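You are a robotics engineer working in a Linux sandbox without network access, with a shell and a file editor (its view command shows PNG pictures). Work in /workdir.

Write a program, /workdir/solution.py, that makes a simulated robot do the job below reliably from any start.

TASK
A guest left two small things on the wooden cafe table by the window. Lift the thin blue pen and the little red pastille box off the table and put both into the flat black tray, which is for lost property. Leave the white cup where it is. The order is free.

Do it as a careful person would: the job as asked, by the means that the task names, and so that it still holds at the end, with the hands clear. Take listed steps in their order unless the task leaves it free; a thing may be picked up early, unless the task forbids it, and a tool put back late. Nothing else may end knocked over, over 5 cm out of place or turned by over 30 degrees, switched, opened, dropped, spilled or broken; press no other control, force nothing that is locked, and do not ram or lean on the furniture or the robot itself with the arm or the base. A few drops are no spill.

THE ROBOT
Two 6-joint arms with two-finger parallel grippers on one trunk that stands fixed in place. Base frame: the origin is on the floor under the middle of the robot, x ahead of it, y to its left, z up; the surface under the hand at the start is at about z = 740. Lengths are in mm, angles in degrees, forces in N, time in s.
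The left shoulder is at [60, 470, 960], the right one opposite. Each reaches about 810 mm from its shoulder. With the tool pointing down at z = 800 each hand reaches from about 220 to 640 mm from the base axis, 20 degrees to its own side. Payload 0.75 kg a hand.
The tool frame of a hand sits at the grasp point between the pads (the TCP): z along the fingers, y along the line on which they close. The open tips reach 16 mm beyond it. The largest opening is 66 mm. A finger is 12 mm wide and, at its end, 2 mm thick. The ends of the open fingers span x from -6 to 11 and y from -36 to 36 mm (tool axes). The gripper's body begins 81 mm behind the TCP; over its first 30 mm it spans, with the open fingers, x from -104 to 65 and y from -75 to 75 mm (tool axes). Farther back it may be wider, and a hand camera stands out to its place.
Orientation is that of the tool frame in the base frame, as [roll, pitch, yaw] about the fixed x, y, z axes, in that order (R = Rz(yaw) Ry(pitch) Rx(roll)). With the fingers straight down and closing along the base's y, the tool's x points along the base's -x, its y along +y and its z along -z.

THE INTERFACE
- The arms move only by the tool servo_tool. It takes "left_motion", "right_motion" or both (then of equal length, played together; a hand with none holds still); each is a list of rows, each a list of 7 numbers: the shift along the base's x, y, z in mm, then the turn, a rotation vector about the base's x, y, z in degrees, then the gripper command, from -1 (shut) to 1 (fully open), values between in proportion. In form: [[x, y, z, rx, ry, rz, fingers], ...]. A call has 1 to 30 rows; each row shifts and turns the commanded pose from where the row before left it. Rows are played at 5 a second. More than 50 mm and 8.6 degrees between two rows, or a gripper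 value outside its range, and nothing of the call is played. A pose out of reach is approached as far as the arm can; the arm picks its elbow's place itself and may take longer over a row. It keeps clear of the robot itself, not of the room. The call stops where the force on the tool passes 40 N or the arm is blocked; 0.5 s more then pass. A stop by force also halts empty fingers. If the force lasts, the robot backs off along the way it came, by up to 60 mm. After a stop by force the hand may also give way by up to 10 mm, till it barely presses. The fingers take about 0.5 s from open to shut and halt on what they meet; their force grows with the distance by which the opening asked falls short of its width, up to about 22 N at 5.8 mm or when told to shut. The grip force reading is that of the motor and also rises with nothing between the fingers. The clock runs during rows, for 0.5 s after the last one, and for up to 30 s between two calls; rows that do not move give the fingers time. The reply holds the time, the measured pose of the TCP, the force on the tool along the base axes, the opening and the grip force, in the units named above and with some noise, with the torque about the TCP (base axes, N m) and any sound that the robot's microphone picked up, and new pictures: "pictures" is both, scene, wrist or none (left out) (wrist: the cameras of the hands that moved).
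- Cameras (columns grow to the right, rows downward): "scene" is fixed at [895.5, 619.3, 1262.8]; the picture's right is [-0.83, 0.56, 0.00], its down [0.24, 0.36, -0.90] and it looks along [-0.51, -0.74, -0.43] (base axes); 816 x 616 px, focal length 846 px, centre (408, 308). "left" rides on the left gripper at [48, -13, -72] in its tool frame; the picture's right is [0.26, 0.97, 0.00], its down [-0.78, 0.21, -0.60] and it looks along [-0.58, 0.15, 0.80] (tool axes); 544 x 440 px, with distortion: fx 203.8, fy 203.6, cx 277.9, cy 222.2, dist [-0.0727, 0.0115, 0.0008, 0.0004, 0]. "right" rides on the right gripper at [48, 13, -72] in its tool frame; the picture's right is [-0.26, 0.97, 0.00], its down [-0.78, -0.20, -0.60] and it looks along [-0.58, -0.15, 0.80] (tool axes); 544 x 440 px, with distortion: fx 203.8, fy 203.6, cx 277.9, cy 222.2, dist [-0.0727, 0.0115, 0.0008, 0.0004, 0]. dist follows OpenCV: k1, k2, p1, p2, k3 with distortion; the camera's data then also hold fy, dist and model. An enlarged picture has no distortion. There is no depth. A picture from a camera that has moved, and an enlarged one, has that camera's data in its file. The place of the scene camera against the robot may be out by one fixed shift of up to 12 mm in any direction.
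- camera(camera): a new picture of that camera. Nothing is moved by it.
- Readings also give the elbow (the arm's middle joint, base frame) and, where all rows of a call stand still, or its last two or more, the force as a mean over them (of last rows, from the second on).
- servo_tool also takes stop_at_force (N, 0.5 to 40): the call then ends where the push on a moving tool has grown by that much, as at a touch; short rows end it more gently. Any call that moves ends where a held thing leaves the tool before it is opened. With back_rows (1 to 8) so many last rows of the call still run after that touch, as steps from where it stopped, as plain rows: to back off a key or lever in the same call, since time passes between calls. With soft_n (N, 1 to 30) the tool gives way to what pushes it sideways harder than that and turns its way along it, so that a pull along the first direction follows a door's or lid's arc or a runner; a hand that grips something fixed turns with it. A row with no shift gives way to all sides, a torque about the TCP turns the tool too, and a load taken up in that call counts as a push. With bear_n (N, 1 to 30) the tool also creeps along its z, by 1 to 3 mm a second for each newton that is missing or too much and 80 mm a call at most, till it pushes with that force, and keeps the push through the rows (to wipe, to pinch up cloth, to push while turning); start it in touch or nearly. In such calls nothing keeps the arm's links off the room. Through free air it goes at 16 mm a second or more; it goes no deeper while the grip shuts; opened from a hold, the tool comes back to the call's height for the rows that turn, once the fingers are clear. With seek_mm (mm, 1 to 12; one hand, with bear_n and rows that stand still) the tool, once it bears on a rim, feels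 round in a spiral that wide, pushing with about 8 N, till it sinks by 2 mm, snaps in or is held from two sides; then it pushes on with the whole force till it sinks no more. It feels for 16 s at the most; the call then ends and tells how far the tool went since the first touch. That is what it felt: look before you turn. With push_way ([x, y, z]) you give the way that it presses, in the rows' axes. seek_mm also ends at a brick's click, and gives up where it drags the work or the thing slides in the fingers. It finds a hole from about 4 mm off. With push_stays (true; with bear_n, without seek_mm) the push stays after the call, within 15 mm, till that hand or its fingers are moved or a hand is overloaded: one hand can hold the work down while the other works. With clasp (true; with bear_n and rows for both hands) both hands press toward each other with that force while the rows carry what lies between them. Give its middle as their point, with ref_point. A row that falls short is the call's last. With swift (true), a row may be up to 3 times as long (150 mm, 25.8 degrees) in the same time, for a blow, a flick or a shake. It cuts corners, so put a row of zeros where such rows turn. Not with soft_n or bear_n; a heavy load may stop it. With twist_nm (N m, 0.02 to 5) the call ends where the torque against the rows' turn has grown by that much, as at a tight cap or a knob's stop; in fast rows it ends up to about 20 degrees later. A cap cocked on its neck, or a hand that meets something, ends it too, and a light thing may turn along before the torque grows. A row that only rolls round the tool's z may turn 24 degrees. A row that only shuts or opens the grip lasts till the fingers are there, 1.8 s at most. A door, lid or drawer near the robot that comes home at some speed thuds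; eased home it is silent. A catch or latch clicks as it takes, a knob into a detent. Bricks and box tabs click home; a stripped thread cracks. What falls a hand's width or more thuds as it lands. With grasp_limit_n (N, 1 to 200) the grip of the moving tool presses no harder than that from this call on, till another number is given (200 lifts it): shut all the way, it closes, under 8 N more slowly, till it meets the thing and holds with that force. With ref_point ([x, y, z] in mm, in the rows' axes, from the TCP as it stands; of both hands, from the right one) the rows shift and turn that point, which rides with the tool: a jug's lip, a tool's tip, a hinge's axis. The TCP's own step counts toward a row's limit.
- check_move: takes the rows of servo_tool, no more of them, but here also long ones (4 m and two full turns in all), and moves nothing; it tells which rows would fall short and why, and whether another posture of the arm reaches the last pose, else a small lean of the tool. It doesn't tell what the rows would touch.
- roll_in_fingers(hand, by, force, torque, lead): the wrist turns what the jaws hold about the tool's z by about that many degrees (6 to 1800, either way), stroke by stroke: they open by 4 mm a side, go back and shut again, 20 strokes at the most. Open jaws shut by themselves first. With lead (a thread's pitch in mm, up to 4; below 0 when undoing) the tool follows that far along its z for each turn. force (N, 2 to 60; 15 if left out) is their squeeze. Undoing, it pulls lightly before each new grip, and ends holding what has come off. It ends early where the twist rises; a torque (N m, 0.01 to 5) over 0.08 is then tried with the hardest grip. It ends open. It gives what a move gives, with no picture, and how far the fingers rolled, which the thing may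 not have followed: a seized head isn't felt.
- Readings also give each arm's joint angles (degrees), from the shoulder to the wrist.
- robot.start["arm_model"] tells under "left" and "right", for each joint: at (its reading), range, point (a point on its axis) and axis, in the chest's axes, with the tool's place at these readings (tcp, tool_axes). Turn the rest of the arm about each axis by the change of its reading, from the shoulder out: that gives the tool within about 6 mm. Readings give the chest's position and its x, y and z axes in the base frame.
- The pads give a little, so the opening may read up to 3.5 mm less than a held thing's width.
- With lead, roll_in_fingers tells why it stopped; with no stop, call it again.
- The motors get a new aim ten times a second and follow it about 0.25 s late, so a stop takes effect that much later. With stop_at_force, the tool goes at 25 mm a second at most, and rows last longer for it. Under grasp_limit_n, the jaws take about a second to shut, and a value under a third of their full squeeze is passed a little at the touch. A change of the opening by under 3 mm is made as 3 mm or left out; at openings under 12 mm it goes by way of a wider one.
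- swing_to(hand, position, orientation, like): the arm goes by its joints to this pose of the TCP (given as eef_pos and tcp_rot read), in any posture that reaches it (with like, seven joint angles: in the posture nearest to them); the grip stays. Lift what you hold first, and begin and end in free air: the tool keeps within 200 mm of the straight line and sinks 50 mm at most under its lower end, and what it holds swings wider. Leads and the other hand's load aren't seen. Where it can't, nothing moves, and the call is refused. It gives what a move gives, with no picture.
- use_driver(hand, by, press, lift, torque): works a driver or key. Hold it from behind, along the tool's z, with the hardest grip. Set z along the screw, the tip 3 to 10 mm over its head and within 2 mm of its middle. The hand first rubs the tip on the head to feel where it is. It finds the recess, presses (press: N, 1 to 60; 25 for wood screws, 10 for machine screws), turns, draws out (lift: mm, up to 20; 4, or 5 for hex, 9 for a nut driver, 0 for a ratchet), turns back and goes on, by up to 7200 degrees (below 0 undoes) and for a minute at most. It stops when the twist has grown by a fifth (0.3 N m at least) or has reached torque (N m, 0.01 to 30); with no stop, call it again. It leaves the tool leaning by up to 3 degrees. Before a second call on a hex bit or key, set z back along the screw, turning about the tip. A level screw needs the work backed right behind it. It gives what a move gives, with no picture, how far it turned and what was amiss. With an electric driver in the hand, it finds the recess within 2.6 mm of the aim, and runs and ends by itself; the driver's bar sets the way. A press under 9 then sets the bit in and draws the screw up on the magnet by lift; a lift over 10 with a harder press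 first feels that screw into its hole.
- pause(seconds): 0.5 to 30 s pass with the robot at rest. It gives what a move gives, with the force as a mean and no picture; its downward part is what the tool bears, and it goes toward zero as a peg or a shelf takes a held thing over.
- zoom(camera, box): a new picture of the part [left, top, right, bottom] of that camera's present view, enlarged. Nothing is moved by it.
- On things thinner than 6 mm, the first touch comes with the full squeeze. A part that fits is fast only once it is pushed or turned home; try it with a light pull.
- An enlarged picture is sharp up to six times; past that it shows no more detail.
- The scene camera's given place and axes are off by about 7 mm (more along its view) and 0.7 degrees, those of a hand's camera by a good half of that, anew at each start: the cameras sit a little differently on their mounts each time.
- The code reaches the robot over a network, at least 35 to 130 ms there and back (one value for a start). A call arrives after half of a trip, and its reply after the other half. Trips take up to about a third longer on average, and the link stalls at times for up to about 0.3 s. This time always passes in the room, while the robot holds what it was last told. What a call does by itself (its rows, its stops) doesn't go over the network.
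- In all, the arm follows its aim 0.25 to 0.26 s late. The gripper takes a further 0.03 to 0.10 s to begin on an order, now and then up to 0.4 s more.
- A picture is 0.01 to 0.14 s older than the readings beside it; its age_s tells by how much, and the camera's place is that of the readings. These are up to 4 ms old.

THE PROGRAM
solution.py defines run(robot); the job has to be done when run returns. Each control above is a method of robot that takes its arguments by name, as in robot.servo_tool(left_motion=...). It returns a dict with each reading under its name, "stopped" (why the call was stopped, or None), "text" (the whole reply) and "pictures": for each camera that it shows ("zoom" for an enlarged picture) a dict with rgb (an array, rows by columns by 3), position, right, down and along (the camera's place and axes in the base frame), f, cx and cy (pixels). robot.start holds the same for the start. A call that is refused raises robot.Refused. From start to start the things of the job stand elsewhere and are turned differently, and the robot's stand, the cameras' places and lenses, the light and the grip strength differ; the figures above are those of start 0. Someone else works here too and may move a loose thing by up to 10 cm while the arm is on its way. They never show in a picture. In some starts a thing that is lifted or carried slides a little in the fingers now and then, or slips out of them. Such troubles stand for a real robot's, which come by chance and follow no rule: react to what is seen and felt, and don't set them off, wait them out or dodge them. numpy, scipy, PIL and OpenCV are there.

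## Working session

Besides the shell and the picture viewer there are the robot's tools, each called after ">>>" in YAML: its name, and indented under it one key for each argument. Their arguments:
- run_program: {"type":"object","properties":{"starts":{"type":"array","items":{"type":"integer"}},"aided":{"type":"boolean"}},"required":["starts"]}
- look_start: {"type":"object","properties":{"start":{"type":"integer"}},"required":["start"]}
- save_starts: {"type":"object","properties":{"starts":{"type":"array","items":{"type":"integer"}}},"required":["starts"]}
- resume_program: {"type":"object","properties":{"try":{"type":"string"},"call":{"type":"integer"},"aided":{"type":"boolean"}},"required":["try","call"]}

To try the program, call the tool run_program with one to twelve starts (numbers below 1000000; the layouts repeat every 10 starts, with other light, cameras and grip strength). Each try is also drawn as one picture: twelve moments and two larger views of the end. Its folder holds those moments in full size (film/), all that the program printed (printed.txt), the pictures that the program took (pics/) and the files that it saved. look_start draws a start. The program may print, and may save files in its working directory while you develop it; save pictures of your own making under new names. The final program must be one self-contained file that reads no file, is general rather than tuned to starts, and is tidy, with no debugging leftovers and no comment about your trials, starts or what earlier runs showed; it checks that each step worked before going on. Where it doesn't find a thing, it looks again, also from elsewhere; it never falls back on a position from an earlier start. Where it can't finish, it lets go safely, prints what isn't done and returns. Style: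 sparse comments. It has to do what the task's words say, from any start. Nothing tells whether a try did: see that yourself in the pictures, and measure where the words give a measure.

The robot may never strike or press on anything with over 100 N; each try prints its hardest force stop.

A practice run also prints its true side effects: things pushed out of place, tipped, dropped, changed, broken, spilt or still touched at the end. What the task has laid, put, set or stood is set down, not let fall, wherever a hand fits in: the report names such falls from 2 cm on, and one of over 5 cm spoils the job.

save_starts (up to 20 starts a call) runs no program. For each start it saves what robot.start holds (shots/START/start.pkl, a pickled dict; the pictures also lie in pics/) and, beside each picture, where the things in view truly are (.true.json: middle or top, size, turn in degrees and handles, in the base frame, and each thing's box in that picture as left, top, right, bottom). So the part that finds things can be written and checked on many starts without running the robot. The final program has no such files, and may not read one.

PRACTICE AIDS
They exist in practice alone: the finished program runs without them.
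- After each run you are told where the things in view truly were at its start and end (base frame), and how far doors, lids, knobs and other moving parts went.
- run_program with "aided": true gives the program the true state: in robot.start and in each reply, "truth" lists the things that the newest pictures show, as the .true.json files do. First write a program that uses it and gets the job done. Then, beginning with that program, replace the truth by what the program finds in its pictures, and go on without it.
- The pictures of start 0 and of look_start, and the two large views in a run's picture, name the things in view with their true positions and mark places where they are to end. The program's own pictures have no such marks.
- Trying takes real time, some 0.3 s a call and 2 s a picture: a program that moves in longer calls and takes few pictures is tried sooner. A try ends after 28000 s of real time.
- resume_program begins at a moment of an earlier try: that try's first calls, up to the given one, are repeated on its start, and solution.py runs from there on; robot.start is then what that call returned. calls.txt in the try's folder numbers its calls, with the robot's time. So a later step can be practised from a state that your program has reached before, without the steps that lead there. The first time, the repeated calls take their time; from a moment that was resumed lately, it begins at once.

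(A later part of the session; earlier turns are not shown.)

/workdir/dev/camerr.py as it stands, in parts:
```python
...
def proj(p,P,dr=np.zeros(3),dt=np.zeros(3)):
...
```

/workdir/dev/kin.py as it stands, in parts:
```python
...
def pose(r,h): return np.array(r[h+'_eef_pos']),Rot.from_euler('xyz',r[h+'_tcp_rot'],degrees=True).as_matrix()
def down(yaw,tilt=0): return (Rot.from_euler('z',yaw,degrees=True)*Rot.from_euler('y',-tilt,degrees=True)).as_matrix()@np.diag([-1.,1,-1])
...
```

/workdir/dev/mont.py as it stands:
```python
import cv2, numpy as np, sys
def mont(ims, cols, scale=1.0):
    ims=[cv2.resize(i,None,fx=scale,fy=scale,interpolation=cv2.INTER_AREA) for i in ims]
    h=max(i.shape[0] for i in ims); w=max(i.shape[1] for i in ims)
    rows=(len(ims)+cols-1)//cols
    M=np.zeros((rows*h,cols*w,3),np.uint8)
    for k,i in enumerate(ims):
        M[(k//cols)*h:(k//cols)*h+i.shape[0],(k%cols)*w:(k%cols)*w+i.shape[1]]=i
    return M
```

```bash
cd /workdir; head -32 runs/003_start1/printed.txt | sed 's/fk.*//'
```

```text
l big [380. 200. 900.] err [1.  2.3 5.1] q [40.  16.9 97.8 -0.5 65.  40.1] lag [ 0.2  0.7 -0.1  0.5 -0.2  0. ] 
l step [410. 200. 900.] err [-5.9  1.2  2.2] q [38.2 20.4 92.8 -0.5 66.7 38.3] lag [-0.5  1.2 -1.5  0.5  0.4 -0.7] 
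l step [404. 200. 900.] err [-0.3  1.   0.7] q [38.3 20.6 92.8 -0.5 66.7 38.3] lag [-0.2  0.2 -0.1  0.5 -0.1 -0.2] 
l step [398. 200. 900.] err [-0.5  1.1 -3.9] q [38.8 20.6 93.8 -0.5 66.4 38.8] lag [-0.2 -0.6  0.2  0.5 -0.3 -0.2] 
l step [392. 200. 900.] err [-1.6  1.6 -9.7] q [39.3 20.6 95.1 -0.5 66.  39.3] lag [-0.2 -1.4  0.1  0.5 -0.4 -0.2] 
l step [386. 200. 900.] err [-1.2  1.5 -8.5] q [39.8 19.7 96.2 -0.5 65.7 39.8] lag [-0.2 -1.3  0.3  0.5 -0.5 -0.2] 
l step [380. 200. 900.] err [ -1.3   1.7 -10. ] q [40.3 18.9 97.7 -0.5 64.9 40.4] lag [-0.1 -1.3 -0.   0.5 -0.1 -0.3] 
l step [380. 230. 900.] err [-2.  -0.3 -7.3] q [ 37.3  15.6 102.4  -0.5  63.3  37.4] lag [-0.4 -1.1  0.1  0.5 -0.2 -0.6] 
l step [380. 224. 900.] err [-3.1  4.9 -6.8] q [ 37.5  15.4 102.5  -0.5  63.2  37.5] lag [ 0.1 -0.3 -1.   0.5  0.2  0. ] 
l step [380. 218. 900.] err [-2.3  4.2 -3.1] q [ 38.2  15.4 101.7  -0.5  63.4  38.3] lag [ 0.   0.3 -1.1  0.5  0.3 -0.1] 
l step [380. 212. 900.] err [-1.9  2.9  1.8] q [ 38.9  15.4 100.6  -0.5  63.7  39. ] lag [-0.   0.9 -1.   0.5  0.4 -0.2] 
l step [380. 206. 900.] err [-1.9  3.8  2.5] q [39.5 15.9 99.7 -0.5 64.1 39.6] lag [ 0.   1.1 -1.   0.5  0.3 -0.1] 
l step [380. 200. 900.] err [-2.   2.9  2.7] q [40.2 16.7 98.6 -0.5 64.5 40.3] lag [-0.   0.9 -0.9  0.5  0.3 -0.2] 
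l step [380. 200. 930.] err [ -2.9   3.1 -13.8] q [40.3 16.7 95.8 -0.5 69.3 40.4] lag [-0.1 -1.3 -1.   0.5  0.5 -0.3] 
l step [380. 200. 924.] err [-1.9  1.8 -6.7] q [40.3 16.7 95.5 -0.5 69.2 40.4] lag [-0.1 -0.9 -0.1  0.5 -0.4 -0.3] 
l step [380. 200. 918.] err [-0.3  0.7 -2.6] q [40.3 16.7 95.9 -0.5 68.  40.4] lag [-0.1 -0.4  0.1  0.5 -0.2 -0.3] 
l step [380. 200. 912.] err [-0.7  1.  -0.8] q [40.3 16.7 96.8 -0.5 66.8 40.4] lag [-0.1 -0.  -0.2  0.5 -0.  -0.3] 
l step [380. 200. 906.] err [-0.4  0.7  3. ] q [40.3 16.7 97.2 -0.5 66.  40.4] lag [-0.1  0.4 -0.1  0.5 -0.2 -0.3] 
l step [380. 200. 900.] err [-0.1  0.7  6.2] q [40.3 16.7 97.8 -0.5 64.9 40.4] lag [-0.1  0.9 -0.1  0.5 -0.1 -0.3] 
l still [380. 200. 900.] err [-0.1  0.7  6.1] q [40.3 16.7 97.8 -0.5 64.9 40.4] lag [-0.1  0.9 -0.1  0.5 -0.1 -0.3] 
l still [380. 200. 900.] err [-0.1  0.7  6.1] q [40.3 16.7 97.8 -0.5 64.9 40.4] lag [-0.1  0.9 -0.1  0.5 -0.1 -0.3] 
l still [380. 200. 900.] err [-0.1  0.7  6.1] q [40.3 16.7 97.8 -0.5 64.9 40.4] lag [-0.1  0.9 -0.1  0.5 -0.1 -0.3] 
l far [560. 100. 900.] err [-5.7  0.  -3.6] q [37.9 41.4 61.6 -4.  52.9  9.6] lag [-0.4  0.6 -1.6  0.   0.4 -0.4] 
l far [590.  80. 900.] err [-2.4 -1.2 -2.2] q [37.5 52.4 40.8 -3.4 62.2  8.3] lag [-0.2  0.2 -0.8 -0.1  0.5 -0.1] 
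l far [590.  80. 880.] err [-2.  -1.9  2. ] q [37.4 52.7 43.3 -3.4 59.   8.3] lag [-0.1  0.5 -0.6 -0.2  0.4  0.1] 
l far [590.  80. 920.] err [ -2.7  -0.5 -12.4] q [37.4 52.9 37.8 -3.2 65.5  8.1] lag [-0.1 -0.4 -1.5 -0.1  0.9 -0.2] 
l home [ 350.  300. 1000.] err [ 1.8 -3.6 -1.4] q [ 31.   -2.2 104.4  -0.4  78.3  30.5] lag [-0.6 -1.   0.9  0.4 -0.4 -0.2] 
r big [ 380. -200.  900.] err [-1.1 -0.3 -6.8] q [40.1 18.7 97.4  0.4 65.2 40. ] lag [ 0.  -1.1  0.3 -0.4 -0.5  0.1] 
r step [ 410. -200.  900.] err [-4.4 -1.2  4.5] q [37.7 20.3 92.6  0.4 66.7 37.7] lag [-0.1  1.3 -1.2 -0.4  0.3 -0.2] 
r step [ 404. -200.  900.] err [-0.3 -1.   2.3] q [37.9 20.4 92.8  0.4 66.7 37.8] lag [ 0.2  0.4 -0.1 -0.4 -0.1  0.2] 
r step [ 398. -200.  900.] err [-0.2 -0.6 -2. ] q [38.4 20.4 93.7  0.4 66.6 38.3] lag [ 0.2 -0.4  0.3 -0.4 -0.5  0.2] 
r step [ 392. -200.  900.] err [-0.5 -2.  -6.8] q [38.8 20.2 95.1  0.4 66.  38.7] lag [ 0.3 -1.   0.1 -0.4 -0.4  0.3] 
```

```bash
cd /workdir; (cat dev/kin.py; cat <<'E'
import pickle
def run(robot):
    h='left'
    cmd=list(pose(robot.start,h)); log=[]
    def go(p,R,g=1,step=30,tag='',n=None,**k):
        d=np.array(p)-cmd[0]; w=Rot.from_matrix(R@cmd[1].T).as_rotvec(degrees=True)
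        n=n or int(max(3,np.ceil(np.linalg.norm(d)/step),np.ceil(np.linalg.norm(w)/7)))
        r=robot.servo_tool(**{h+'_motion':[list(d/n)+list(w/n)+[g]]*n},**k)
        cmd[0]=np.array(p,float);cmd[1]=R
        return r
    c=robot.start['pictures']['scene']
    P=np.array([420,200,980.])
    v=P-c['position']; az=np.degrees(np.arctan2(v[1],v[0]))
    print(az)
    for yaw,g in ((az+90,1),(az+180,1),(az+180,-1)):
        yaw=(yaw+180)%360-180
        r=go(P,down(yaw),g,pictures='wrist')
        q=P+[0,0,80]-c['position']; u=np.array([q@c['right'],q@c['down']])/(q@c['along'])*c['f']+[c['cx'],c['cy']]
        z=robot.zoom(camera='scene',box=[int(u[0]-160),int(max(0,u[1]-150)),int(u[0]+160),int(u[1]+130)])
        print(z['text'][:300]); print({k:(v.shape if k=='rgb' else v) for k,v in z['pictures']['zoom'].items()})
        log.append((r,z))
    pickle.dump(log,open('log.pkl','wb'))
E
) > solution.py
```

```text
(no output)
```

>>> run_program:
  starts: [6]
  aided: true

```text
start 6: the program ran to its end; ended at 7 s after 6 calls; force stops 0; side effects: none; picture: runs/004_start6/film.png
truly, at the start (base frame, mm): pen middle [266.0, 65.0, 745.0], turned -12.0 degrees; letter tray middle [591.0, 137.0, 772.0], turned -10.0 degrees; rosehip pastille box middle [399.0, -54.0, 777.0], turned -73.0 degrees; espresso cup middle [483.0, -271.0, 768.0], turned -90.0 degrees
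truly, at the end (base frame, mm): pen middle [266.0, 65.0, 745.0], turned -12.0 degrees; letter tray middle [591.0, 137.0, 772.0], turned -10.0 degrees; rosehip pastille box middle [399.0, -54.0, 777.0], turned -73.0 degrees; espresso cup middle [483.0, -271.0, 768.0], turned -90.0 degrees
-129.70411314298025
2.20 times; it has an f, cx and cy of its own
{'position': array([ 905. ,  784.1, 1090.1]), 'right': array([-0.9,  0.5,  0. ]), 'down': array([ 0.1,  0.2, -1. ]), 'along': array([-0.5, -0.8, -0.2]), 'f': 1861.7, 'cx': 117.6, 'cy': 591.8, 'age_s': 0.023, 'rgb': (616, 816, 3)}
2.20 times; it has an f, cx and cy of its own
{'position': array([ 905. ,  784.1, 1090.1]), 'right': array([-0.9,  0.5,  0. ]), 'down': array([ 0.1,  0.2, -1. ]), 'along': array([-0.5, -0.8, -0.2]), 'f': 1861.7, 'cx': 117.6, 'cy': 591.8, 'age_s': 0.035, 'rgb': (616, 816, 3)}
2.20 times; it has an f, cx and cy of its own
{'position': array([ 905. ,  784.1, 1090.1]), 'right': array([-0.9,  0.5,  0. ]), 'down': array([ 0.1,  0.2, -1. ]), 'along': array([-0.5, -0.8, -0.2]), 'f': 1861.7, 'cx': 117.6, 'cy': 591.8, 'age_s': 0.039, 'rgb': (616, 816, 3)}
```

```bash
cd /workdir/dev; cat > grid.py <<'E'
import pickle,cv2,numpy as np
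from kin import *; from camerr import proj; from mont import mont
log=pickle.load(open('../runs/004_start6/log.pkl','rb'))
ims=[]
for k,(r,z) in enumerate(log):
    p=z['pictures']['zoom']; im=(255*(p['rgb'][...,::-1]/255)**0.6).astype(np.uint8).copy()
    P,R=pose(r,'left')
    for a in range(-100,101,20):
        for b in range(-200,21,20):
            q=[a,0,b] if k==0 else [0,a,b]
            u=proj(p,(P+R@q)[None])[0].astype(int)
            cv2.circle(im,tuple(u),2,(0,255,0) if a and b else (0,0,255),-1)
            if b==20: cv2.putText(im,str(a),tuple(u+[-10,20]),0,.4,(0,255,255))
            if a==100: cv2.putText(im,str(b),tuple(u+[5,0]),0,.4,(0,255,255))
    ims.append(im[:,100:720])
cv2.imwrite('m1.png',mont(ims,3))
E
python3 grid.py
```

```text
(no output)
```

View /workdir/dev/m1.png

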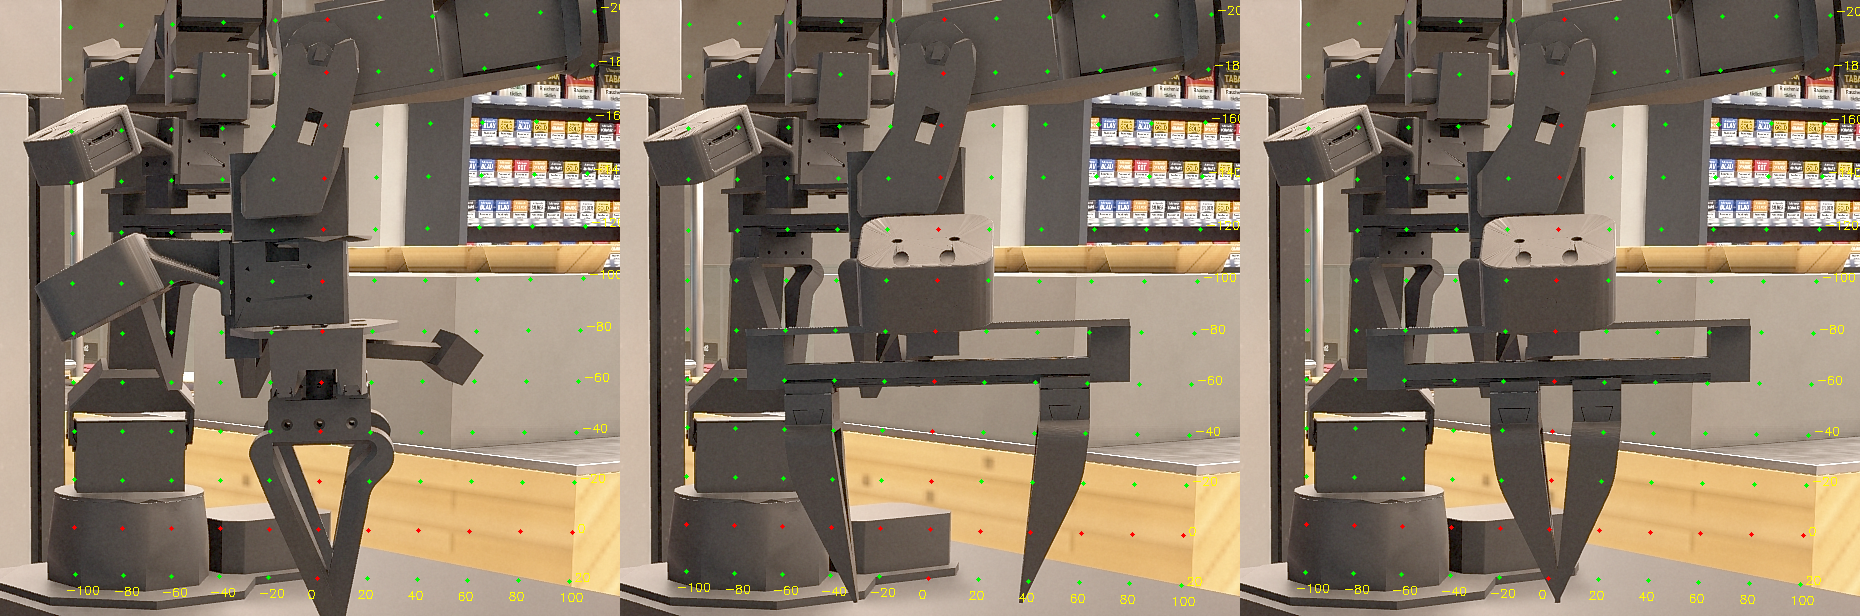

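```bash
cd /workdir/dev; cat > t.py <<'E'
import pickle,numpy as np,cv2
from mont import mont
np.set_printoptions(precision=1,suppress=True)
def ray(p,u):
    return p['along']+p['right']*(u[0]-p['cx'])/p['f']+p['down']*(u[1]-p['cy'])/p['f']
S=lambda s:pickle.load(open(f'../shots/{s}/start.pkl','rb'))['pictures']['scene']
def tri(obs):
    A=np.zeros((3,3));b=np.zeros(3)
    for s,u in obs:
        p=S(s);d=ray(p,u);d/=np.linalg.norm(d);M=np.eye(3)-np.outer(d,d);A+=M;b+=M@p['position']
    return np.linalg.solve(A,b)
k=1/.75
print(tri([(0,(365,170)),(1,(285*k,209*k)),(2,((895-612)*k,208*k)),(7,(218*k,(1139-924)*k)),(6,((1500-1224)*k,(691-462)*k))]))
print(tri([(0,(365,205)),(1,(285*k,226*k)),(2,((897-612)*k,235*k)),(7,(218*k,(1170-924)*k)),(6,((1501-1224)*k,(714-462)*k))]))
print(tri([(3,((1716-1224)*k,131*k)),(9,((1742-1224)*k,(1060-924)*k)),(8,((940-612)*k,(1143-924)*k)),(5,((824-612)*k,(659-462)*k))]))
ims=[]
for s,b in ((3,(300,280,816,616)),(4,(380,260,816,616))):
    i=S(s)['rgb'][b[1]:b[3],b[0]:b[2],::-1]; ims.append(cv2.resize((255*(i/255)**.7).astype(np.uint8),None,fx=1.6,fy=1.6))
cv2.imwrite('m1.png',mont(ims,2))
E
python3 t.py
```

```text
[ 176.9 -577.6  828.5]
[ 168.4 -591.7  760.8]
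[188.3 582.5 833.8]
```

View /workdir/dev/m1.png

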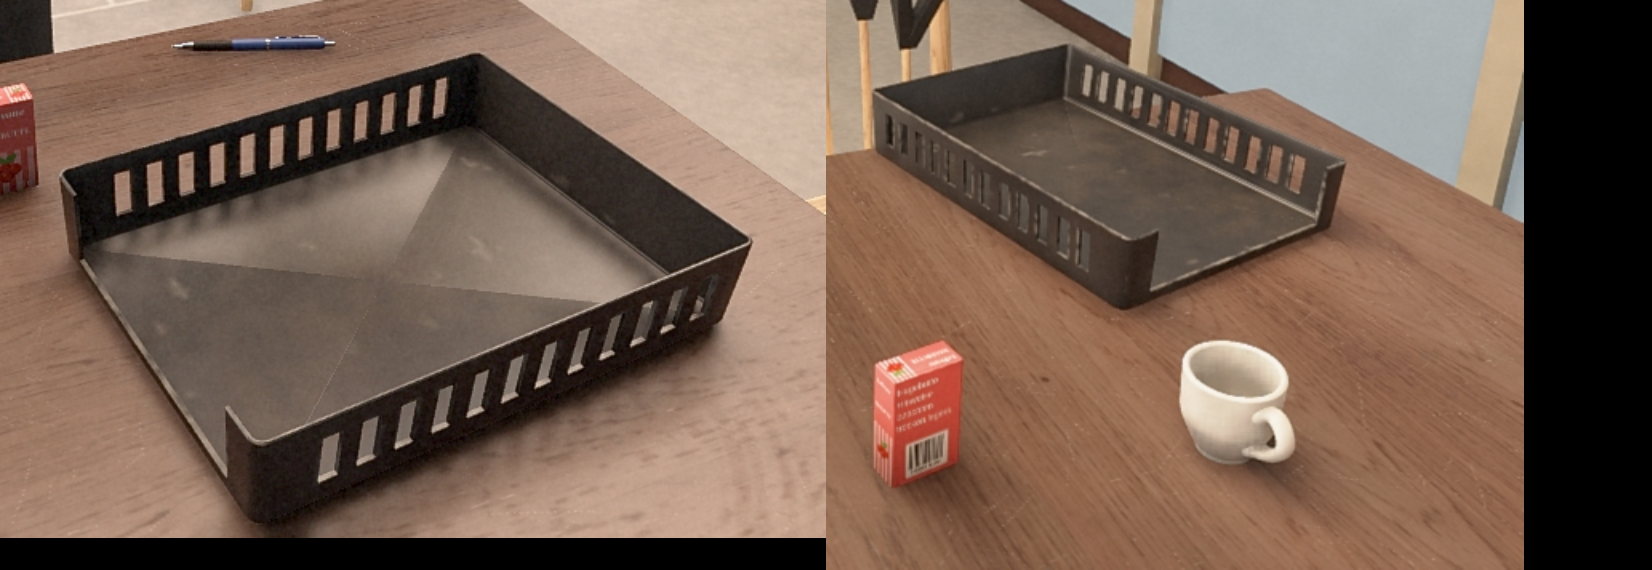

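```bash
cd /workdir/dev; cat > part_geom.py <<'E'
"""Puts the blue pen and the red pastille box into the black lost-property tray."""
from dataclasses import dataclass, replace

import cv2
import numpy as np
from scipy.optimize import least_squares
from scipy.spatial.transform import Rotation

TABLE = 740.0
TRAY_FLOOR = TABLE + 3
PEN_SIZE = (142.0, 11.0, 10.0)
BOX_SIZES = ((48.0, 22.0, 75.0), (75.0, 48.0, 22.0), (75.0, 22.0, 48.0))  # standing, flat, on edge
TRAY_SIZE = (255.0, 345.0, 65.0)
CUP_SIZE = (85.0, 85.0, 56.0)
TIP = 16.0
OPEN = 66.0
CLEAR_Z = TABLE + 100  # whatever travels sideways stays above this
UP = np.array([0.0, 0.0, 1.0])


# ---------------------------------------------------------------- geometry

def wrap(angle, period=360.0):
    return (angle + period / 2) % period - period / 2


def spin(axis, degrees):
    return Rotation.from_rotvec(np.multiply.outer(np.radians(degrees), np.eye(3)[axis])).as_matrix()


def tool_axes(angles):
    """Angles are (yaw, roll, tilt); all zero is fingers down with the camera facing ahead."""
    yaw, roll, tilt = np.asarray(angles, float).T
    return spin(2, yaw) @ spin(0, roll) @ spin(1, -tilt) @ np.diag([-1.0, 1.0, -1.0])


def tool_angles(axes):
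    yaw, roll, pitch = Rotation.from_matrix(axes @ np.diag([-1.0, 1.0, -1.0])).as_euler("ZXY", degrees=True)
    return np.array([yaw, roll, -pitch])


def grid(*axes):
    return np.stack(np.meshgrid(*axes, indexing="ij"), -1).reshape(-1, len(axes)).astype(float)


@dataclass
class Block:
    """An upright cuboid, given by the middle of its foot."""
    foot: np.ndarray
    yaw: float
    size: tuple

    @property
    def middle(self):
        return self.foot + UP * self.size[2] / 2

    def world(self, points):
        return np.asarray(points, float) @ spin(2, self.yaw).T + self.foot

    def local(self, points):
        return (points - self.foot) @ spin(2, self.yaw)

    def corners(self):
        return self.world(grid((-0.5, 0.5), (-0.5, 0.5), (0, 1)) * self.size)

    def inset(self, points):
        """How far points lie inside the outline, seen from above."""
        return (np.array(self.size[:2]) / 2 - np.abs(self.local(points)[..., :2])).min(-1)

    def distance(self, points):
        q = self.local(points)
        q[..., :2] = np.abs(q[..., :2]) - np.array(self.size[:2]) / 2
        q[..., 2] -= self.size[2]
        return np.linalg.norm(np.maximum(q, 0), axis=-1) + np.minimum(q.max(-1), 0)


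ROBOT_SHELF = Block(np.array([30.0, 0.0, TABLE]), 0.0, (305.0, 1200.0, 95.0))


def tray_walls(tray):
    a, b, h = tray.size
    return [Block(tray.world([s * (a / 2 - 3), 0, 0]), tray.yaw, (6, b, h)) for s in (-1, 1)] + \
           [Block(tray.world([0, s * (b / 2 - 3), 0]), tray.yaw, (a, 6, h)) for s in (-1, 1)]


def hand_spheres(opening, camera):
    """The hand as spheres (x, y, z, radius) in the tool frame."""
    finger = ((2, 1, 10, 6), (1, 5, -4, 10), (-10, 11, -25, 11), (10, 11, -25, 11),
              (-16, 16, -46, 13), (16, 16, -46, 13), (0, 14, -62, 16))
    spheres = [(x, s * (opening / 2 + y), z, r) for x, y, z, r in finger for s in (-1, 1)]
    spheres += [(x, y, -86, 13) for x in (-9, 9) for y in (-64, -42, -21, 0, 21, 42, 64)]
    spheres += [(*(camera + [7, 0, -10]), 14), (-92, 0, -112, 28), (-55, 0, -118, 25), (-10, 0, -125, 32)]
    return np.array(spheres, float)


def clearance(positions, axes, spheres, obstacles):
    points = positions[:, None] + spheres[:, :3] @ axes.transpose(0, 2, 1)
    return np.min([(o.distance(points) - spheres[:, 3]).min(1) for o in obstacles], axis=0)


def short_of(value, wanted, scale):
    return (np.maximum(wanted - value, 0) / scale) ** 2

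E
cat > part_arm.py <<'E'

# ---------------------------------------------------------------- arms

class Trouble(Exception):
    pass


class Arm:
    def __init__(self, robot, side):
        self.robot, self.side = robot, side
        self.reading = robot.start
        self.command = 1.0
        model = robot.start["arm_model"][side]
        points = np.array(model["point"] + [model["tcp"]])[[1, 3, 5, 7]]
        self.shoulder = points[0] + robot.start["chest position"]
        self.upper, self.fore, self.hand = np.linalg.norm(np.diff(points, axis=0), axis=1)
        self.camera = (robot.start["pictures"][side]["position"] - self.position) @ self.axes

    @property
    def position(self):
        return np.array(self.reading[self.side + "_eef_pos"])

    @property
    def axes(self):
        return Rotation.from_euler("xyz", self.reading[self.side + "_tcp_rot"], degrees=True).as_matrix()

    @property
    def angles(self):
        return tool_angles(self.axes)

    @property
    def width(self):
        return self.reading[self.side + "_gripper_width"]

    def bearing(self, points):
        offset = points - self.shoulder
        return np.degrees(np.arctan2(offset[..., 1], offset[..., 0]))

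    def strain(self, positions, axes):
        """Cost of tool poses: 0 when comfortable, rising toward the joints' limits, inf beyond them."""
        along = axes[..., 2]
        wrist = positions - self.hand * along - self.shoulder
        span = np.linalg.norm(wrist, axis=-1)
        rise = np.arcsin(wrist[..., 2] / span)
        upper, fore = self.upper, self.fore
        lift = np.degrees(rise + np.arccos(np.clip((upper**2 + span**2 - fore**2) / (2 * upper * span), -1, 1)))
        dip = rise - np.arccos(np.clip((fore**2 + span**2 - upper**2) / (2 * fore * span), -1, 1))
        heading = np.arctan2(wrist[..., 1], wrist[..., 0])
        forearm = np.stack([np.cos(dip) * np.cos(heading), np.cos(dip) * np.sin(heading), np.sin(dip)], -1)
        hinge = np.stack([-np.sin(heading), np.cos(heading), 0 * heading], -1)
        bent = np.cross(forearm, along)
        sine = np.linalg.norm(bent, axis=-1) + 1e-9
        bend = np.degrees(np.arctan2(sine, (forearm * along).sum(-1)))
        twist = np.degrees(np.arccos(np.clip((bent * hinge).sum(-1) / sine, -1, 1)))
        roll = np.degrees(np.arccos(np.clip((bent * axes[..., 1]).sum(-1) / sine, -1, 1)))
        margins = np.stack([(upper + fore - 9 - span) / 25, (lift - 10.5) / 5, (bend - 15) / 20, (120 - bend) / 10,
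                            (80 - twist) / 40, (160 - roll) / 60, (span - 200) / 50])
        return np.where(margins.min(0) > 0, short_of(margins, 1, 1).sum(0), np.inf)

    def play(self, rows, **options):
        rows = [[float(v) for v in row] + [self.command] for row in rows]
        for first in range(0, len(rows), 30):
            self.reading = self.robot.servo_tool(**{self.side + "_motion": rows[first:first + 30]}, **options)
            if self.reading["stopped"]:
                print("stopped:", self.reading["stopped"])
                return False
        return True

    def grip(self, opening, **options):
        self.command = float(np.clip(2 * opening / OPEN - 1, -1, 1))
        self.play([np.zeros(6)] * 5, **options)

    def glide(self, position, angles, pace=30.0):
        """One smooth move; the wrist goes along a straight line, so it stays within reach."""
        start, goal = self.angles, np.array(angles, float)
        wrists = np.array([self.position - self.hand * self.axes[:, 2], position - self.hand * tool_axes(goal)[:, 2]])
        for pose, bearing in zip((start, goal), self.bearing(wrists)):
            pose[0] = bearing + wrap(pose[0] - bearing)
        sweep = np.abs(goal - start)
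        travel = np.linalg.norm(wrists[1] - wrists[0]) + self.hand * np.radians(sweep[1:].sum())
        count = int(np.ceil(1.5 * max(travel / pace, sweep.sum() / 8, 1)))
        share = np.linspace(0, 1, count + 1)[:, None]
        share = share * share * (3 - 2 * share)
        axes = tool_axes(start + share * (goal - start))
        points = wrists[0] + share * (wrists[1] - wrists[0]) + self.hand * axes[:, :, 2]
        turns = Rotation.from_matrix(axes[1:] @ axes[:-1].transpose(0, 2, 1)).as_rotvec(degrees=True)
        return self.play(np.hstack([np.diff(points, axis=0), turns]))

    def move(self, position, angles, tolerance=(6.0, 10.0), pace=30.0):
        """Moves and makes up for the soft joints' lag; tolerance is (sideways, vertical)."""
        for _ in range(4):
            if not self.glide(position, angles, pace):
                raise Trouble("the move was stopped")
            miss = self.position - position
            if np.hypot(*miss[:2]) < tolerance[0] and abs(miss[2]) < tolerance[1]:
                return
        if np.linalg.norm(miss) > 20:
            raise Trouble("the hand did not get there")

    def rise(self, height):
        """Goes up to at least this height, drawing in where the arm would be too short."""
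        for _ in range(3):
            if self.position[2] > height - 4:
                return
            goal = np.r_[self.position[:2], height + 12]
            wrist = goal - self.hand * self.axes[:, 2] - self.shoulder
            room = np.sqrt((self.upper + self.fore - 8) ** 2 - wrist[2] ** 2)
            goal[:2] -= wrist[:2] * max(0.0, 1 - room / np.hypot(*wrist[:2]))
            if not self.glide(goal, self.angles, 20.0):
                raise Trouble("the lift was stopped")

    def touch_down(self, position, above, below):
        """Sinks in short steps till the hand halts on something. Tells whether it did."""
        if not self.glide(position + UP * above, self.angles, 12.0):
            return True
        heights = [self.position[2]]
        while heights[-1] > position[2] - below and len(heights) < 30:
            drift = np.clip(0.5 * (position - self.position)[:2], -0.7, 0.7)
            if not self.play([[*drift, -3, 0, 0, 0]]):
                return True
            heights.append(self.position[2])
            if len(heights) > 2 and heights[-3] - heights[-1] < 1.3:
                self.play([[0, 0, 4, 0, 0, 0]])
                return True
        return False

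E
cat > part_plan.py <<'E'

# ---------------------------------------------------------------- planning

@dataclass
class Grasp:
    arm: Arm
    flip: float
    tilt: float
    cost: float


@dataclass
class Spot:
    thing: Block
    angles: np.ndarray
    cost: float


def is_pen(thing):
    return thing.size == PEN_SIZE


def openings(thing):
    """The openings for taking hold and for letting go."""
    return min(OPEN, thing.size[1] + (28 if is_pen(thing) else 36)), min(OPEN, thing.size[1] + 22)


def grip_offset(thing, angles):
    """From the middle of the thing's foot to the TCP that holds it, for level or rolled hands."""
    angles = np.atleast_2d(angles)
    depth = 3.5 + 5 * np.abs(np.sin(np.radians(angles[:, 2]))) if is_pen(thing) else 0.0
    tips = max(thing.size[2] - 30, 5.0) if not is_pen(thing) else depth
    reach = TIP - 3.5 if is_pen(thing) else TIP
    return np.multiply.outer(tips * np.ones(len(angles)), UP) - tool_axes(angles) @ [2.0, 0, reach]


def travel_height(thing, angles):
    """TCP height at which both the hand and what it holds pass over everything."""
    return CLEAR_Z + grip_offset(thing, angles)[:, 2] + 0.5 * np.abs(np.atleast_2d(angles)[:, 1:]).max(1)


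def pose_cost(arm, thing, feet, angles, opening, obstacles):
    """Cost of the hand coming straight down to hold the thing at these places."""
    axes = tool_axes(angles)
    positions = feet + grip_offset(thing, angles)
    raised = np.c_[positions[:, :2], positions[:, 2] + 70]
    cost = arm.strain(positions, axes) + 0.5 * arm.strain(raised, axes)
    keep = np.flatnonzero(np.isfinite(cost))
    for part in np.array_split(keep, len(keep) // 4000 + 1):
        if len(part):
            room = clearance(positions[part], axes[part], hand_spheres(opening, arm.camera), obstacles)
            cost[part] += np.where(room > 2, short_of(room, 26, 11), np.inf)
    return cost


def plan_grasps(arm, thing, obstacles):
    options = grid((0, 180), (-20, -10, 0, 10, 20, 25, 30, 35, 40))
    angles = np.c_[thing.yaw + options[:, 0], 0 * options[:, 0], options[:, 1]]
    cost = pose_cost(arm, thing, thing.foot, angles, openings(thing)[0], obstacles)
    cost += (options[:, 1] / (25 if is_pen(thing) else 35)) ** 2 + 0.3 * (options[:, 1] < 0)
    return sorted((Grasp(arm, *o, c) for o, c in zip(options, cost) if np.isfinite(c)), key=lambda g: g.cost)


def plan_spot(arm, thing, tilt, feet, obstacles, extra=None):
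    """The best of these places, with the hand's turn, to set the held thing down."""
    rolls = (-24, -16, -8, 0, 8, 16, 24) if is_pen(thing) else (0,)
    turns = grid(np.arange(-120, 121, 15), rolls, (tilt,))
    turns[:, 0] += arm.bearing(feet.mean(0))
    feet, angles = np.repeat(feet, len(turns), 0), np.tile(turns, (len(feet), 1))
    ends = np.array([(s * (thing.size[0] - thing.size[1]) / 2, 0, 5, 0.7 * thing.size[1]) for s in (-1, -0.5, 0, 0.5, 1)])
    room = clearance(feet, spin(2, angles[:, 0]), ends, obstacles)
    feet, angles, room = feet[room > 14], angles[room > 14], room[room > 14]
    if not len(feet):
        return None
    cost = pose_cost(arm, thing, feet, angles, openings(thing)[1], obstacles)
    cost += short_of(room, 45, 17) + (angles[:, 1] / 25) ** 2 + 0.1 * ((angles[:, 0] - arm.bearing(feet)) / 90) ** 2
    if extra:
        cost += extra(feet, angles)
    best = np.argmin(cost)
    if not np.isfinite(cost[best]):
        return None
    return Spot(Block(feet[best], angles[best, 0], thing.size), angles[best], cost[best])


def tray_places(tray, step):
    a, b = tray.size[0] / 2 - 30, tray.size[1] / 2 - 30
    return tray.world(grid(np.linspace(-a, a, int(2 * a / step)), np.linspace(-b, b, int(2 * b / step)),
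                           (TRAY_FLOOR - tray.foot[2],)))


def plan_direct(arms, thing, tray, obstacles):
    """The best grasp from which the same hand also reaches into the tray."""
    best = None
    for arm in arms:
        spots = {}
        for grasp in plan_grasps(arm, thing, obstacles):
            if best and grasp.cost > best.cost:
                break
            if grasp.tilt not in spots:
                spots[grasp.tilt] = plan_spot(arm, thing, grasp.tilt, tray_places(tray, 16), obstacles)
            if spots[grasp.tilt] and (not best or grasp.cost + spots[grasp.tilt].cost < best.cost):
                best = replace(grasp, cost=grasp.cost + spots[grasp.tilt].cost)
    return best

E
cat part_geom.py part_arm.py part_plan.py > sol0.py; cat > tplan.py <<'E'
from sol0 import *
import pickle,json,time,types
np.set_printoptions(precision=0,suppress=True)
def truth(s):
    T={}
    for c in ('scene','left','right'):
        for t in json.load(open(f'/workdir/shots/{s}/pics/000_{c}.true.json'))['things']: T[t['name'].split()[-1]]=t
    B=lambda n,sz:Block(np.r_[T[n]['centre'][:2],TABLE],T[n]['yaw'],sz)
    return dict(pen=B('pen',PEN_SIZE),box=B('box',BOX_SIZES[0]),tray=B('tray',TRAY_SIZE),cup=B('cup',CUP_SIZE))
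if __name__=='__main__':
  for s in range(10):
    st=pickle.load(open(f'../shots/{s}/start.pkl','rb')); rb=types.SimpleNamespace(start=st)
    arms=[Arm(rb,h) for h in ('left','right')]; W=truth(s)
    for n,o in (('pen','box'),('box','pen')):
        obs=[ROBOT_SHELF,W['cup'],W[o]]+tray_walls(W['tray']); t0=time.time()
        g=plan_direct(arms,W[n],W['tray'],obs)
        if g is None: print(s,n,None); continue
        sp=plan_spot(g.arm,W[n],g.tilt,tray_places(W['tray'],10),obs)
        P=sp.thing.foot+grip_offset(W[n],sp.angles)
        print(s,n,g.arm.side,g.flip,g.tilt,'cost %.1f spot %.1f'%(g.cost,sp.cost),sp.thing.foot,sp.angles,'inset %.0f'%W['tray'].inset(sp.thing.corners()).min(),'clr',clearance(P,tool_axes(sp.angles[None]),hand_spheres(openings(W[n])[1],g.arm.camera),obs),'strain %.1f'%g.arm.strain(P[0],tool_axes(sp.angles)),'%.1fs'%(time.time()-t0))
        W[n]=sp.thing
E
python3 tplan.py
```

```text
0 pen left 180.0 20.0 cost 1.3 spot 0.7 [624. 121. 743.] [ 24. -16.  20.] inset 53 clr [21.] strain 0.1 1.4s
0 box right 0.0 30.0 cost 1.1 spot 0.1 [572. -32. 743.] [28.  0. 30.] inset 58 clr [23.] strain 0.0 0.1s
1 pen left 0.0 20.0 cost 2.4 spot 1.7 [674. 178. 743.] [ 31. -24.  20.] inset 52 clr [17.] strain 0.0 1.0s
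1 box left 0.0 20.0 cost 0.8 spot 0.4 [629. 229. 743.] [16.  0. 20.] inset 45 clr [21.] strain 0.0 0.2s
2 pen left 0.0 0.0 cost 0.1 spot 0.0 [550. 189. 743.] [-32.   0.   0.] inset 62 clr [48.] strain 0.0 0.7s
2 box left 180.0 10.0 cost 0.1 spot 0.0 [600. 259. 743.] [-17.   0.  10.] inset 56 clr [27.] strain 0.0 0.1s
3 pen left 0.0 10.0 cost 0.2 spot 0.0 [572. 168. 743.] [-62.   0.  10.] inset 51 clr [26.] strain 0.0 0.6s
3 box left 180.0 30.0 cost 0.7 spot 0.0 [658. 175. 743.] [-32.   0.  30.] inset 58 clr [56.] strain 0.0 0.1s
4 pen left 0.0 0.0 cost 0.5 spot 0.5 [605. 155. 743.] [ 57. -16.   0.] inset 60 clr [29.] strain 0.0 0.6s
4 box right 0.0 40.0 cost 4.5 spot 1.7 [606.  -7. 743.] [30.  0. 40.] inset 54 clr [13.] strain 0.2 0.2s
5 pen left 0.0 20.0 cost 1.1 spot 0.2 [649. 211. 743.] [-39.   0.  20.] inset 47 clr [23.] strain 0.0 0.9s
5 box None
6 pen left 0.0 -10.0 cost 0.6 spot 0.1 [557. 191. 743.] [-122.    0.  -10.] inset 52 clr [25.] strain 0.0 0.7s
6 box right 180.0 35.0 cost 2.1 spot 1.0 [522.  58. 743.] [64.  0. 35.] inset 56 clr [18.] strain 0.3 0.2s
7 pen right 180.0 20.0 cost 0.9 spot 0.2 [539. -39. 743.] [-2.  8. 20.] inset 56 clr [24.] strain 0.0 1.2s
7 box right 180.0 10.0 cost 0.6 spot 0.4 [532. -99. 743.] [13.  0. 10.] inset 43 clr [23.] strain 0.0 0.1s
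8 pen left 0.0 25.0 cost 3.1 spot 1.8 [665. 153. 743.] [ -5. -16.  25.] inset 47 clr [15.] strain 0.3 1.2s
8 box left 180.0 25.0 cost 0.5 spot 0.0 [669. 224. 743.] [-20.   0.  25.] inset 59 clr [34.] strain 0.0 0.2s
9 pen left 0.0 20.0 cost 0.7 spot 0.0 [582. 103. 743.] [-55.   0.  20.] inset 56 clr [27.] strain 0.0 1.0s
9 box right 180.0 20.0 cost 0.6 spot 0.0 [505. -28. 743.] [45.  0. 20.] inset 63 clr [32.] strain 0.0 0.1s
```

```bash
cd /workdir/dev; cat >> part_plan.py <<'E'

def plan_relay(arms, thing, tray, places, obstacles):
    """A grasp and a place on the table from which a second grasp gets the thing into the tray."""
    onward = [(plan_spot(arm, thing, tilt, tray_places(tray, 20), obstacles), arm, tilt)
              for arm in arms for tilt in (0, 10, 20, 30)]
    onward = [(spot.cost + (tilt / 35) ** 2, arm, tilt) for spot, arm, tilt in onward if spot]
    grasps = sorted((g for arm in arms for g in plan_grasps(arm, thing, obstacles)), key=lambda g: g.cost)
    if not onward or not len(places):
        return None, None
    last_leg, taker, tilt = min(onward, key=lambda o: o[0])
    obstacles = obstacles + [tray]

    def second_grasp(feet, angles):
        bearing = taker.bearing(feet)
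        turned = np.c_[bearing + wrap(angles[:, 0] - bearing, 180), 0 * bearing, 0 * bearing + tilt]
        cost = pose_cost(taker, thing, feet, turned, openings(thing)[0], obstacles)
        return cost + ((turned[:, 0] - bearing) / 60) ** 2 + np.linalg.norm(feet - thing.foot, axis=1) / 1000

    for grasp in grasps:
        spot = plan_spot(grasp.arm, thing, grasp.tilt, places, obstacles, second_grasp)
        if spot:
            return replace(grasp, cost=grasp.cost + spot.cost + last_leg), spot
    return None, None


def plan_view(arm, target, distance, turn=0.0):
    """A pose that has the target a little above the fingertips in the hand's picture."""
    options = grid(np.arange(-75, 76, 15), (0,), np.arange(0, 56, 5))
    cost = ((options[:, 0] - turn) / 60) ** 2 + (options[:, 2] / 40) ** 2
    options[:, 0] += arm.bearing(target)
    axes = tool_axes(options)
    positions = target - axes @ [0.1 * distance, 0, distance]
    cost += arm.strain(positions, axes) + np.where((positions[:, 2] > CLEAR_Z + 50) & (positions[:, 0] > 250), 0, np.inf)
    best = np.argmin(cost)
    return positions[best], options[best], cost[best]

E
cat > part_aided.py <<'E'

import pickle
from scipy.spatial import ConvexHull
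np.set_printoptions(precision=1,suppress=True,linewidth=170)
def run(robot):
    arms=[Arm(robot,h) for h in ('left','right')]
    W={}; log=[]
    def note(r):
        for t in r.get('truth',[]):
            n=t['name'].split()[-1]
            W[n]=Block(np.r_[t['centre'][:2],t['foot_top_z'][0]],t['yaw'],dict(pen=PEN_SIZE,box=BOX_SIZES[0],tray=TRAY_SIZE,cup=CUP_SIZE)[n])
    note(robot.start)
    def shot(arm,tag,cam=None):
        r=robot.camera(camera=cam or arm.side); note(r)
        log.append(dict(tag=tag,side=cam or arm.side,pic=r['pictures'][cam or arm.side],pos=arm.position,axes=arm.axes,width=arm.width,q=arm.reading[arm.side+'_joint angles'],truth=r['truth'],W={k:(v.foot,v.yaw,v.size) for k,v in W.items()}))
        pickle.dump(log,open('log.pkl','wb'))
    def park(arm):
        arm.rise(CLEAR_Z+60)
        arm.move(np.array([340,np.sign(arm.shoulder[1])*320,1020.]),(0,0,0),(30,30))
    known=np.array([W[k].foot[:2] for k in W])
    for name,other in (('pen','box'),('box','pen')):
      for leg in range(3):
        thing=W[name]; obs=[ROBOT_SHELF,W['cup'],W[other]]+tray_walls(W['tray'])
        g=plan_direct(arms,thing,W['tray'],obs); relay=None
        if g is None or g.cost>3.5:
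            eq=ConvexHull(known).equations; pl=grid(np.arange(250,700,20),np.arange(-350,400,20),(TABLE,))
            pl=pl[(pl[:,:2]@eq[:,:2].T+eq[:,2]).max(1)<-10]
            g2,sp=plan_relay(arms,thing,W['tray'],pl,obs)
            if g2 and (g is None or g2.cost+2.5<g.cost): g,relay=g2,sp
        arm=g.arm; print(name,arm.side,g.flip,g.tilt,g.cost,relay)
        for a in arms:
            if a is not arm: park(a)
        if leg==0:
            p,ang,c=plan_view(arm,W['tray'].foot,330); arm.move(p,ang,(30,30)); shot(arm,'trayview')
        ang=np.array([thing.yaw+g.flip,0,g.tilt]); R=tool_axes(ang)
        P=thing.foot+grip_offset(thing,ang)[0]
        arm.command=2*openings(thing)[0]/OPEN-1
        arm.move(P-R@[10,0,125],ang); shot(arm,name+'_h1')
        thing=W[name]; ang=np.array([thing.yaw+g.flip,0,g.tilt]); P=thing.foot+grip_offset(thing,ang)[0]
        arm.move(P+UP*(45 if name=='pen' else 55),ang,(3,8),15); shot(arm,name+'_h2')
        if name=='pen': print('touch',arm.touch_down(P,12,15),arm.position-P)
        else: arm.move(P,ang,(3,5),10)
        shot(arm,name+'_at')
        arm.grip(0,grasp_limit_n=200 if name=='pen' else 8); print('width',arm.width,arm.reading[arm.side+'_finger_force'],arm.position-P)
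        arm.rise(travel_height(thing,ang)[0]); shot(arm,name+'_up'); print('width',arm.width)
        sp=relay or plan_spot(arm,thing,g.tilt,tray_places(W['tray'],10),obs)
        P=sp.thing.foot+grip_offset(thing,sp.angles)[0]
        H=np.r_[P[:2],travel_height(thing,sp.angles)[0]+10]
        print('spot',sp,'strain',arm.strain(H,tool_axes(sp.angles)))
        arm.move(H,sp.angles,(4,10),22); shot(arm,name+'_over'); shot(arm,name+'_over','scene'); print('width',arm.width,arm.position-H)
        arm.move(P+UP*45,sp.angles,(3,12),15)
        print('touch',arm.touch_down(P,18,15),arm.position-P); shot(arm,name+'_down')
        arm.grip(openings(thing)[1]); 
        arm.rise(CLEAR_Z+60); shot(arm,name+'_left')
        print('ends',W[name].foot-sp.thing.foot,wrap(W[name].yaw-sp.thing.yaw,180))
        if not relay: break
    arm.grip(OPEN)
    p,ang,c=plan_view(arm,W['tray'].foot,330); arm.move(p,ang,(30,30)); shot(arm,'endview')
    for a in arms: park(a)
    shot(arm,'end','scene')
E
cat part_geom.py part_arm.py part_plan.py part_aided.py > ../solution.py
```

```text
(no output)
```

>>> run_program:
  starts: [0,5]
  aided: true

```text
start 0: the program ran to its end; ended at 121 s after 84 calls; force stops 0; side effects: none; picture: runs/005_start0/film.png
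truly, at the start (base frame, mm): pen middle [328.0, 65.0, 745.0], turned 36.0 degrees; letter tray middle [626.0, 52.0, 772.0], turned 173.0 degrees; rosehip pastille box middle [502.0, -175.0, 777.0], turned 103.0 degrees; espresso cup middle [526.0, -271.0, 768.0], turned -90.0 degrees
truly, at the end (base frame, mm): pen middle [619.0, 115.0, 749.0], turned -156.0 degrees; letter tray middle [626.0, 52.0, 772.0], turned 173.0 degrees; rosehip pastille box middle [570.0, -27.0, 781.0], turned 29.0 degrees; espresso cup middle [526.0, -271.0, 768.0], turned -90.0 degrees
pen left 180.0 20.0 1.3264799751145275 None
touch True [-1.2  1.   0.3]
width 9.0 21.7 [-1.3  0.6  0.2]
width 9.0
spot Spot(thing=Block(foot=array([623.6, 121.4, 743. ]), yaw=np.float64(23.546992918041354), size=(142.0, 11.0, 10.0)), angles=array([ 23.5, -16. ,  20. ]), cost=np.float64(0.7424229753508275)) strain 0.3172560094242619
width 9.0 [ 0.2  0.5 -5.4]
touch True [ 2.3 -1.2 11.4]
ends [-4.6 -6.4 -1. ] 0.4530070819586456
box right 0.0 30.0 1.1485590343266883 None
width 21.4 6.4 [-1.4  1.7 -2.4]
width 21.4
spot Spot(thing=Block(foot=array([572.1, -31.8, 743. ]), yaw=np.float64(27.678682572303423), size=(48.0, 22.0, 75.0)), angles=array([27.7,  0. , 30. ]), cost=np.float64(0.08333721429144726)) strain 0.382216723938987
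width 21.4 [ 0.5  1.  -2.5]
touch True [ 1.3  0.7 -3.6]
ends [-2.1  4.8  1. ] 1.3213174276965844

start 5: the program crashed; ended at 54 s after 38 calls; force stops 1, the hardest at 40 N; side effects: office pens pen1 was dragged, not carried; picture: runs/005_start5/film.png
truly, at the start (base frame, mm): pen middle [314.0, 168.0, 745.0], turned -6.0 degrees; letter tray middle [706.0, 176.0, 772.0], turned -92.0 degrees; rosehip pastille box middle [469.0, -64.0, 777.0], turned -163.0 degrees; espresso cup middle [520.0, -157.0, 768.0], turned -90.0 degrees
truly, at the end (base frame, mm): pen middle [343.0, 119.0, 744.0], turned -8.0 degrees; letter tray middle [709.0, 182.0, 773.0], turned -94.0 degrees; rosehip pastille box middle [469.0, -64.0, 777.0], turned -163.0 degrees; espresso cup middle [520.0, -157.0, 768.0], turned -90.0 degrees
pen left 0.0 20.0 1.1426758095804357 None
touch True [0.7 0.5 2.5]
width 0.0 25.4 [2.3 4.1 2.3]
width 0.0
spot Spot(thing=Block(foot=array([649.1, 210.5, 743. ]), yaw=np.float64(-39.46399247265168), size=(142.0, 11.0, 10.0)), angles=array([-39.5,   0. ,  20. ]), cost=np.float64(0.18906163556970307)) strain 0.3050034533733691
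width 0.0 [ 2.4 -0.1 -0.1]
touch True [ 0.  -0.8 -0.8]
ends [-306.1  -91.5   -7. ] 31.463992472651682
box right 180.0 10.0 3.358152647036822 Spot(thing=Block(foot=array([430.,  10., 740.]), yaw=np.float64(94.62815259359323), size=(48.0, 22.0, 75.0)), angles=array([94.6,  0. , 10. ]), cost=np.float64(0.8590833184280435))
stopped: stopped in row 3 (left hand): the force on the tool passed its limit at 40 N (the readings are from after the stop); the commanded pose is now the measured one
Traceback (most recent call last):
  File "solution.py", line 401, in run
    if a is not arm: park(a)
                     ~~~~^^^
  File "solution.py", line 388, in park
    arm.move(np.array([340,np.sign(arm.shoulder[1])*320,1020.]),(0,0,0),(30,30))
    ~~~~~~~~^^^^^^^^^^^^^^^^^^^^^^^^^^^^^^^^^^^^^^^^^^^^^^^^^^^^^^^^^^^^^^^^^^^^
  File "solution.py", line 196, in move
    raise Trouble("the move was stopped")
<run_path>.Trouble: the move was stopped
```

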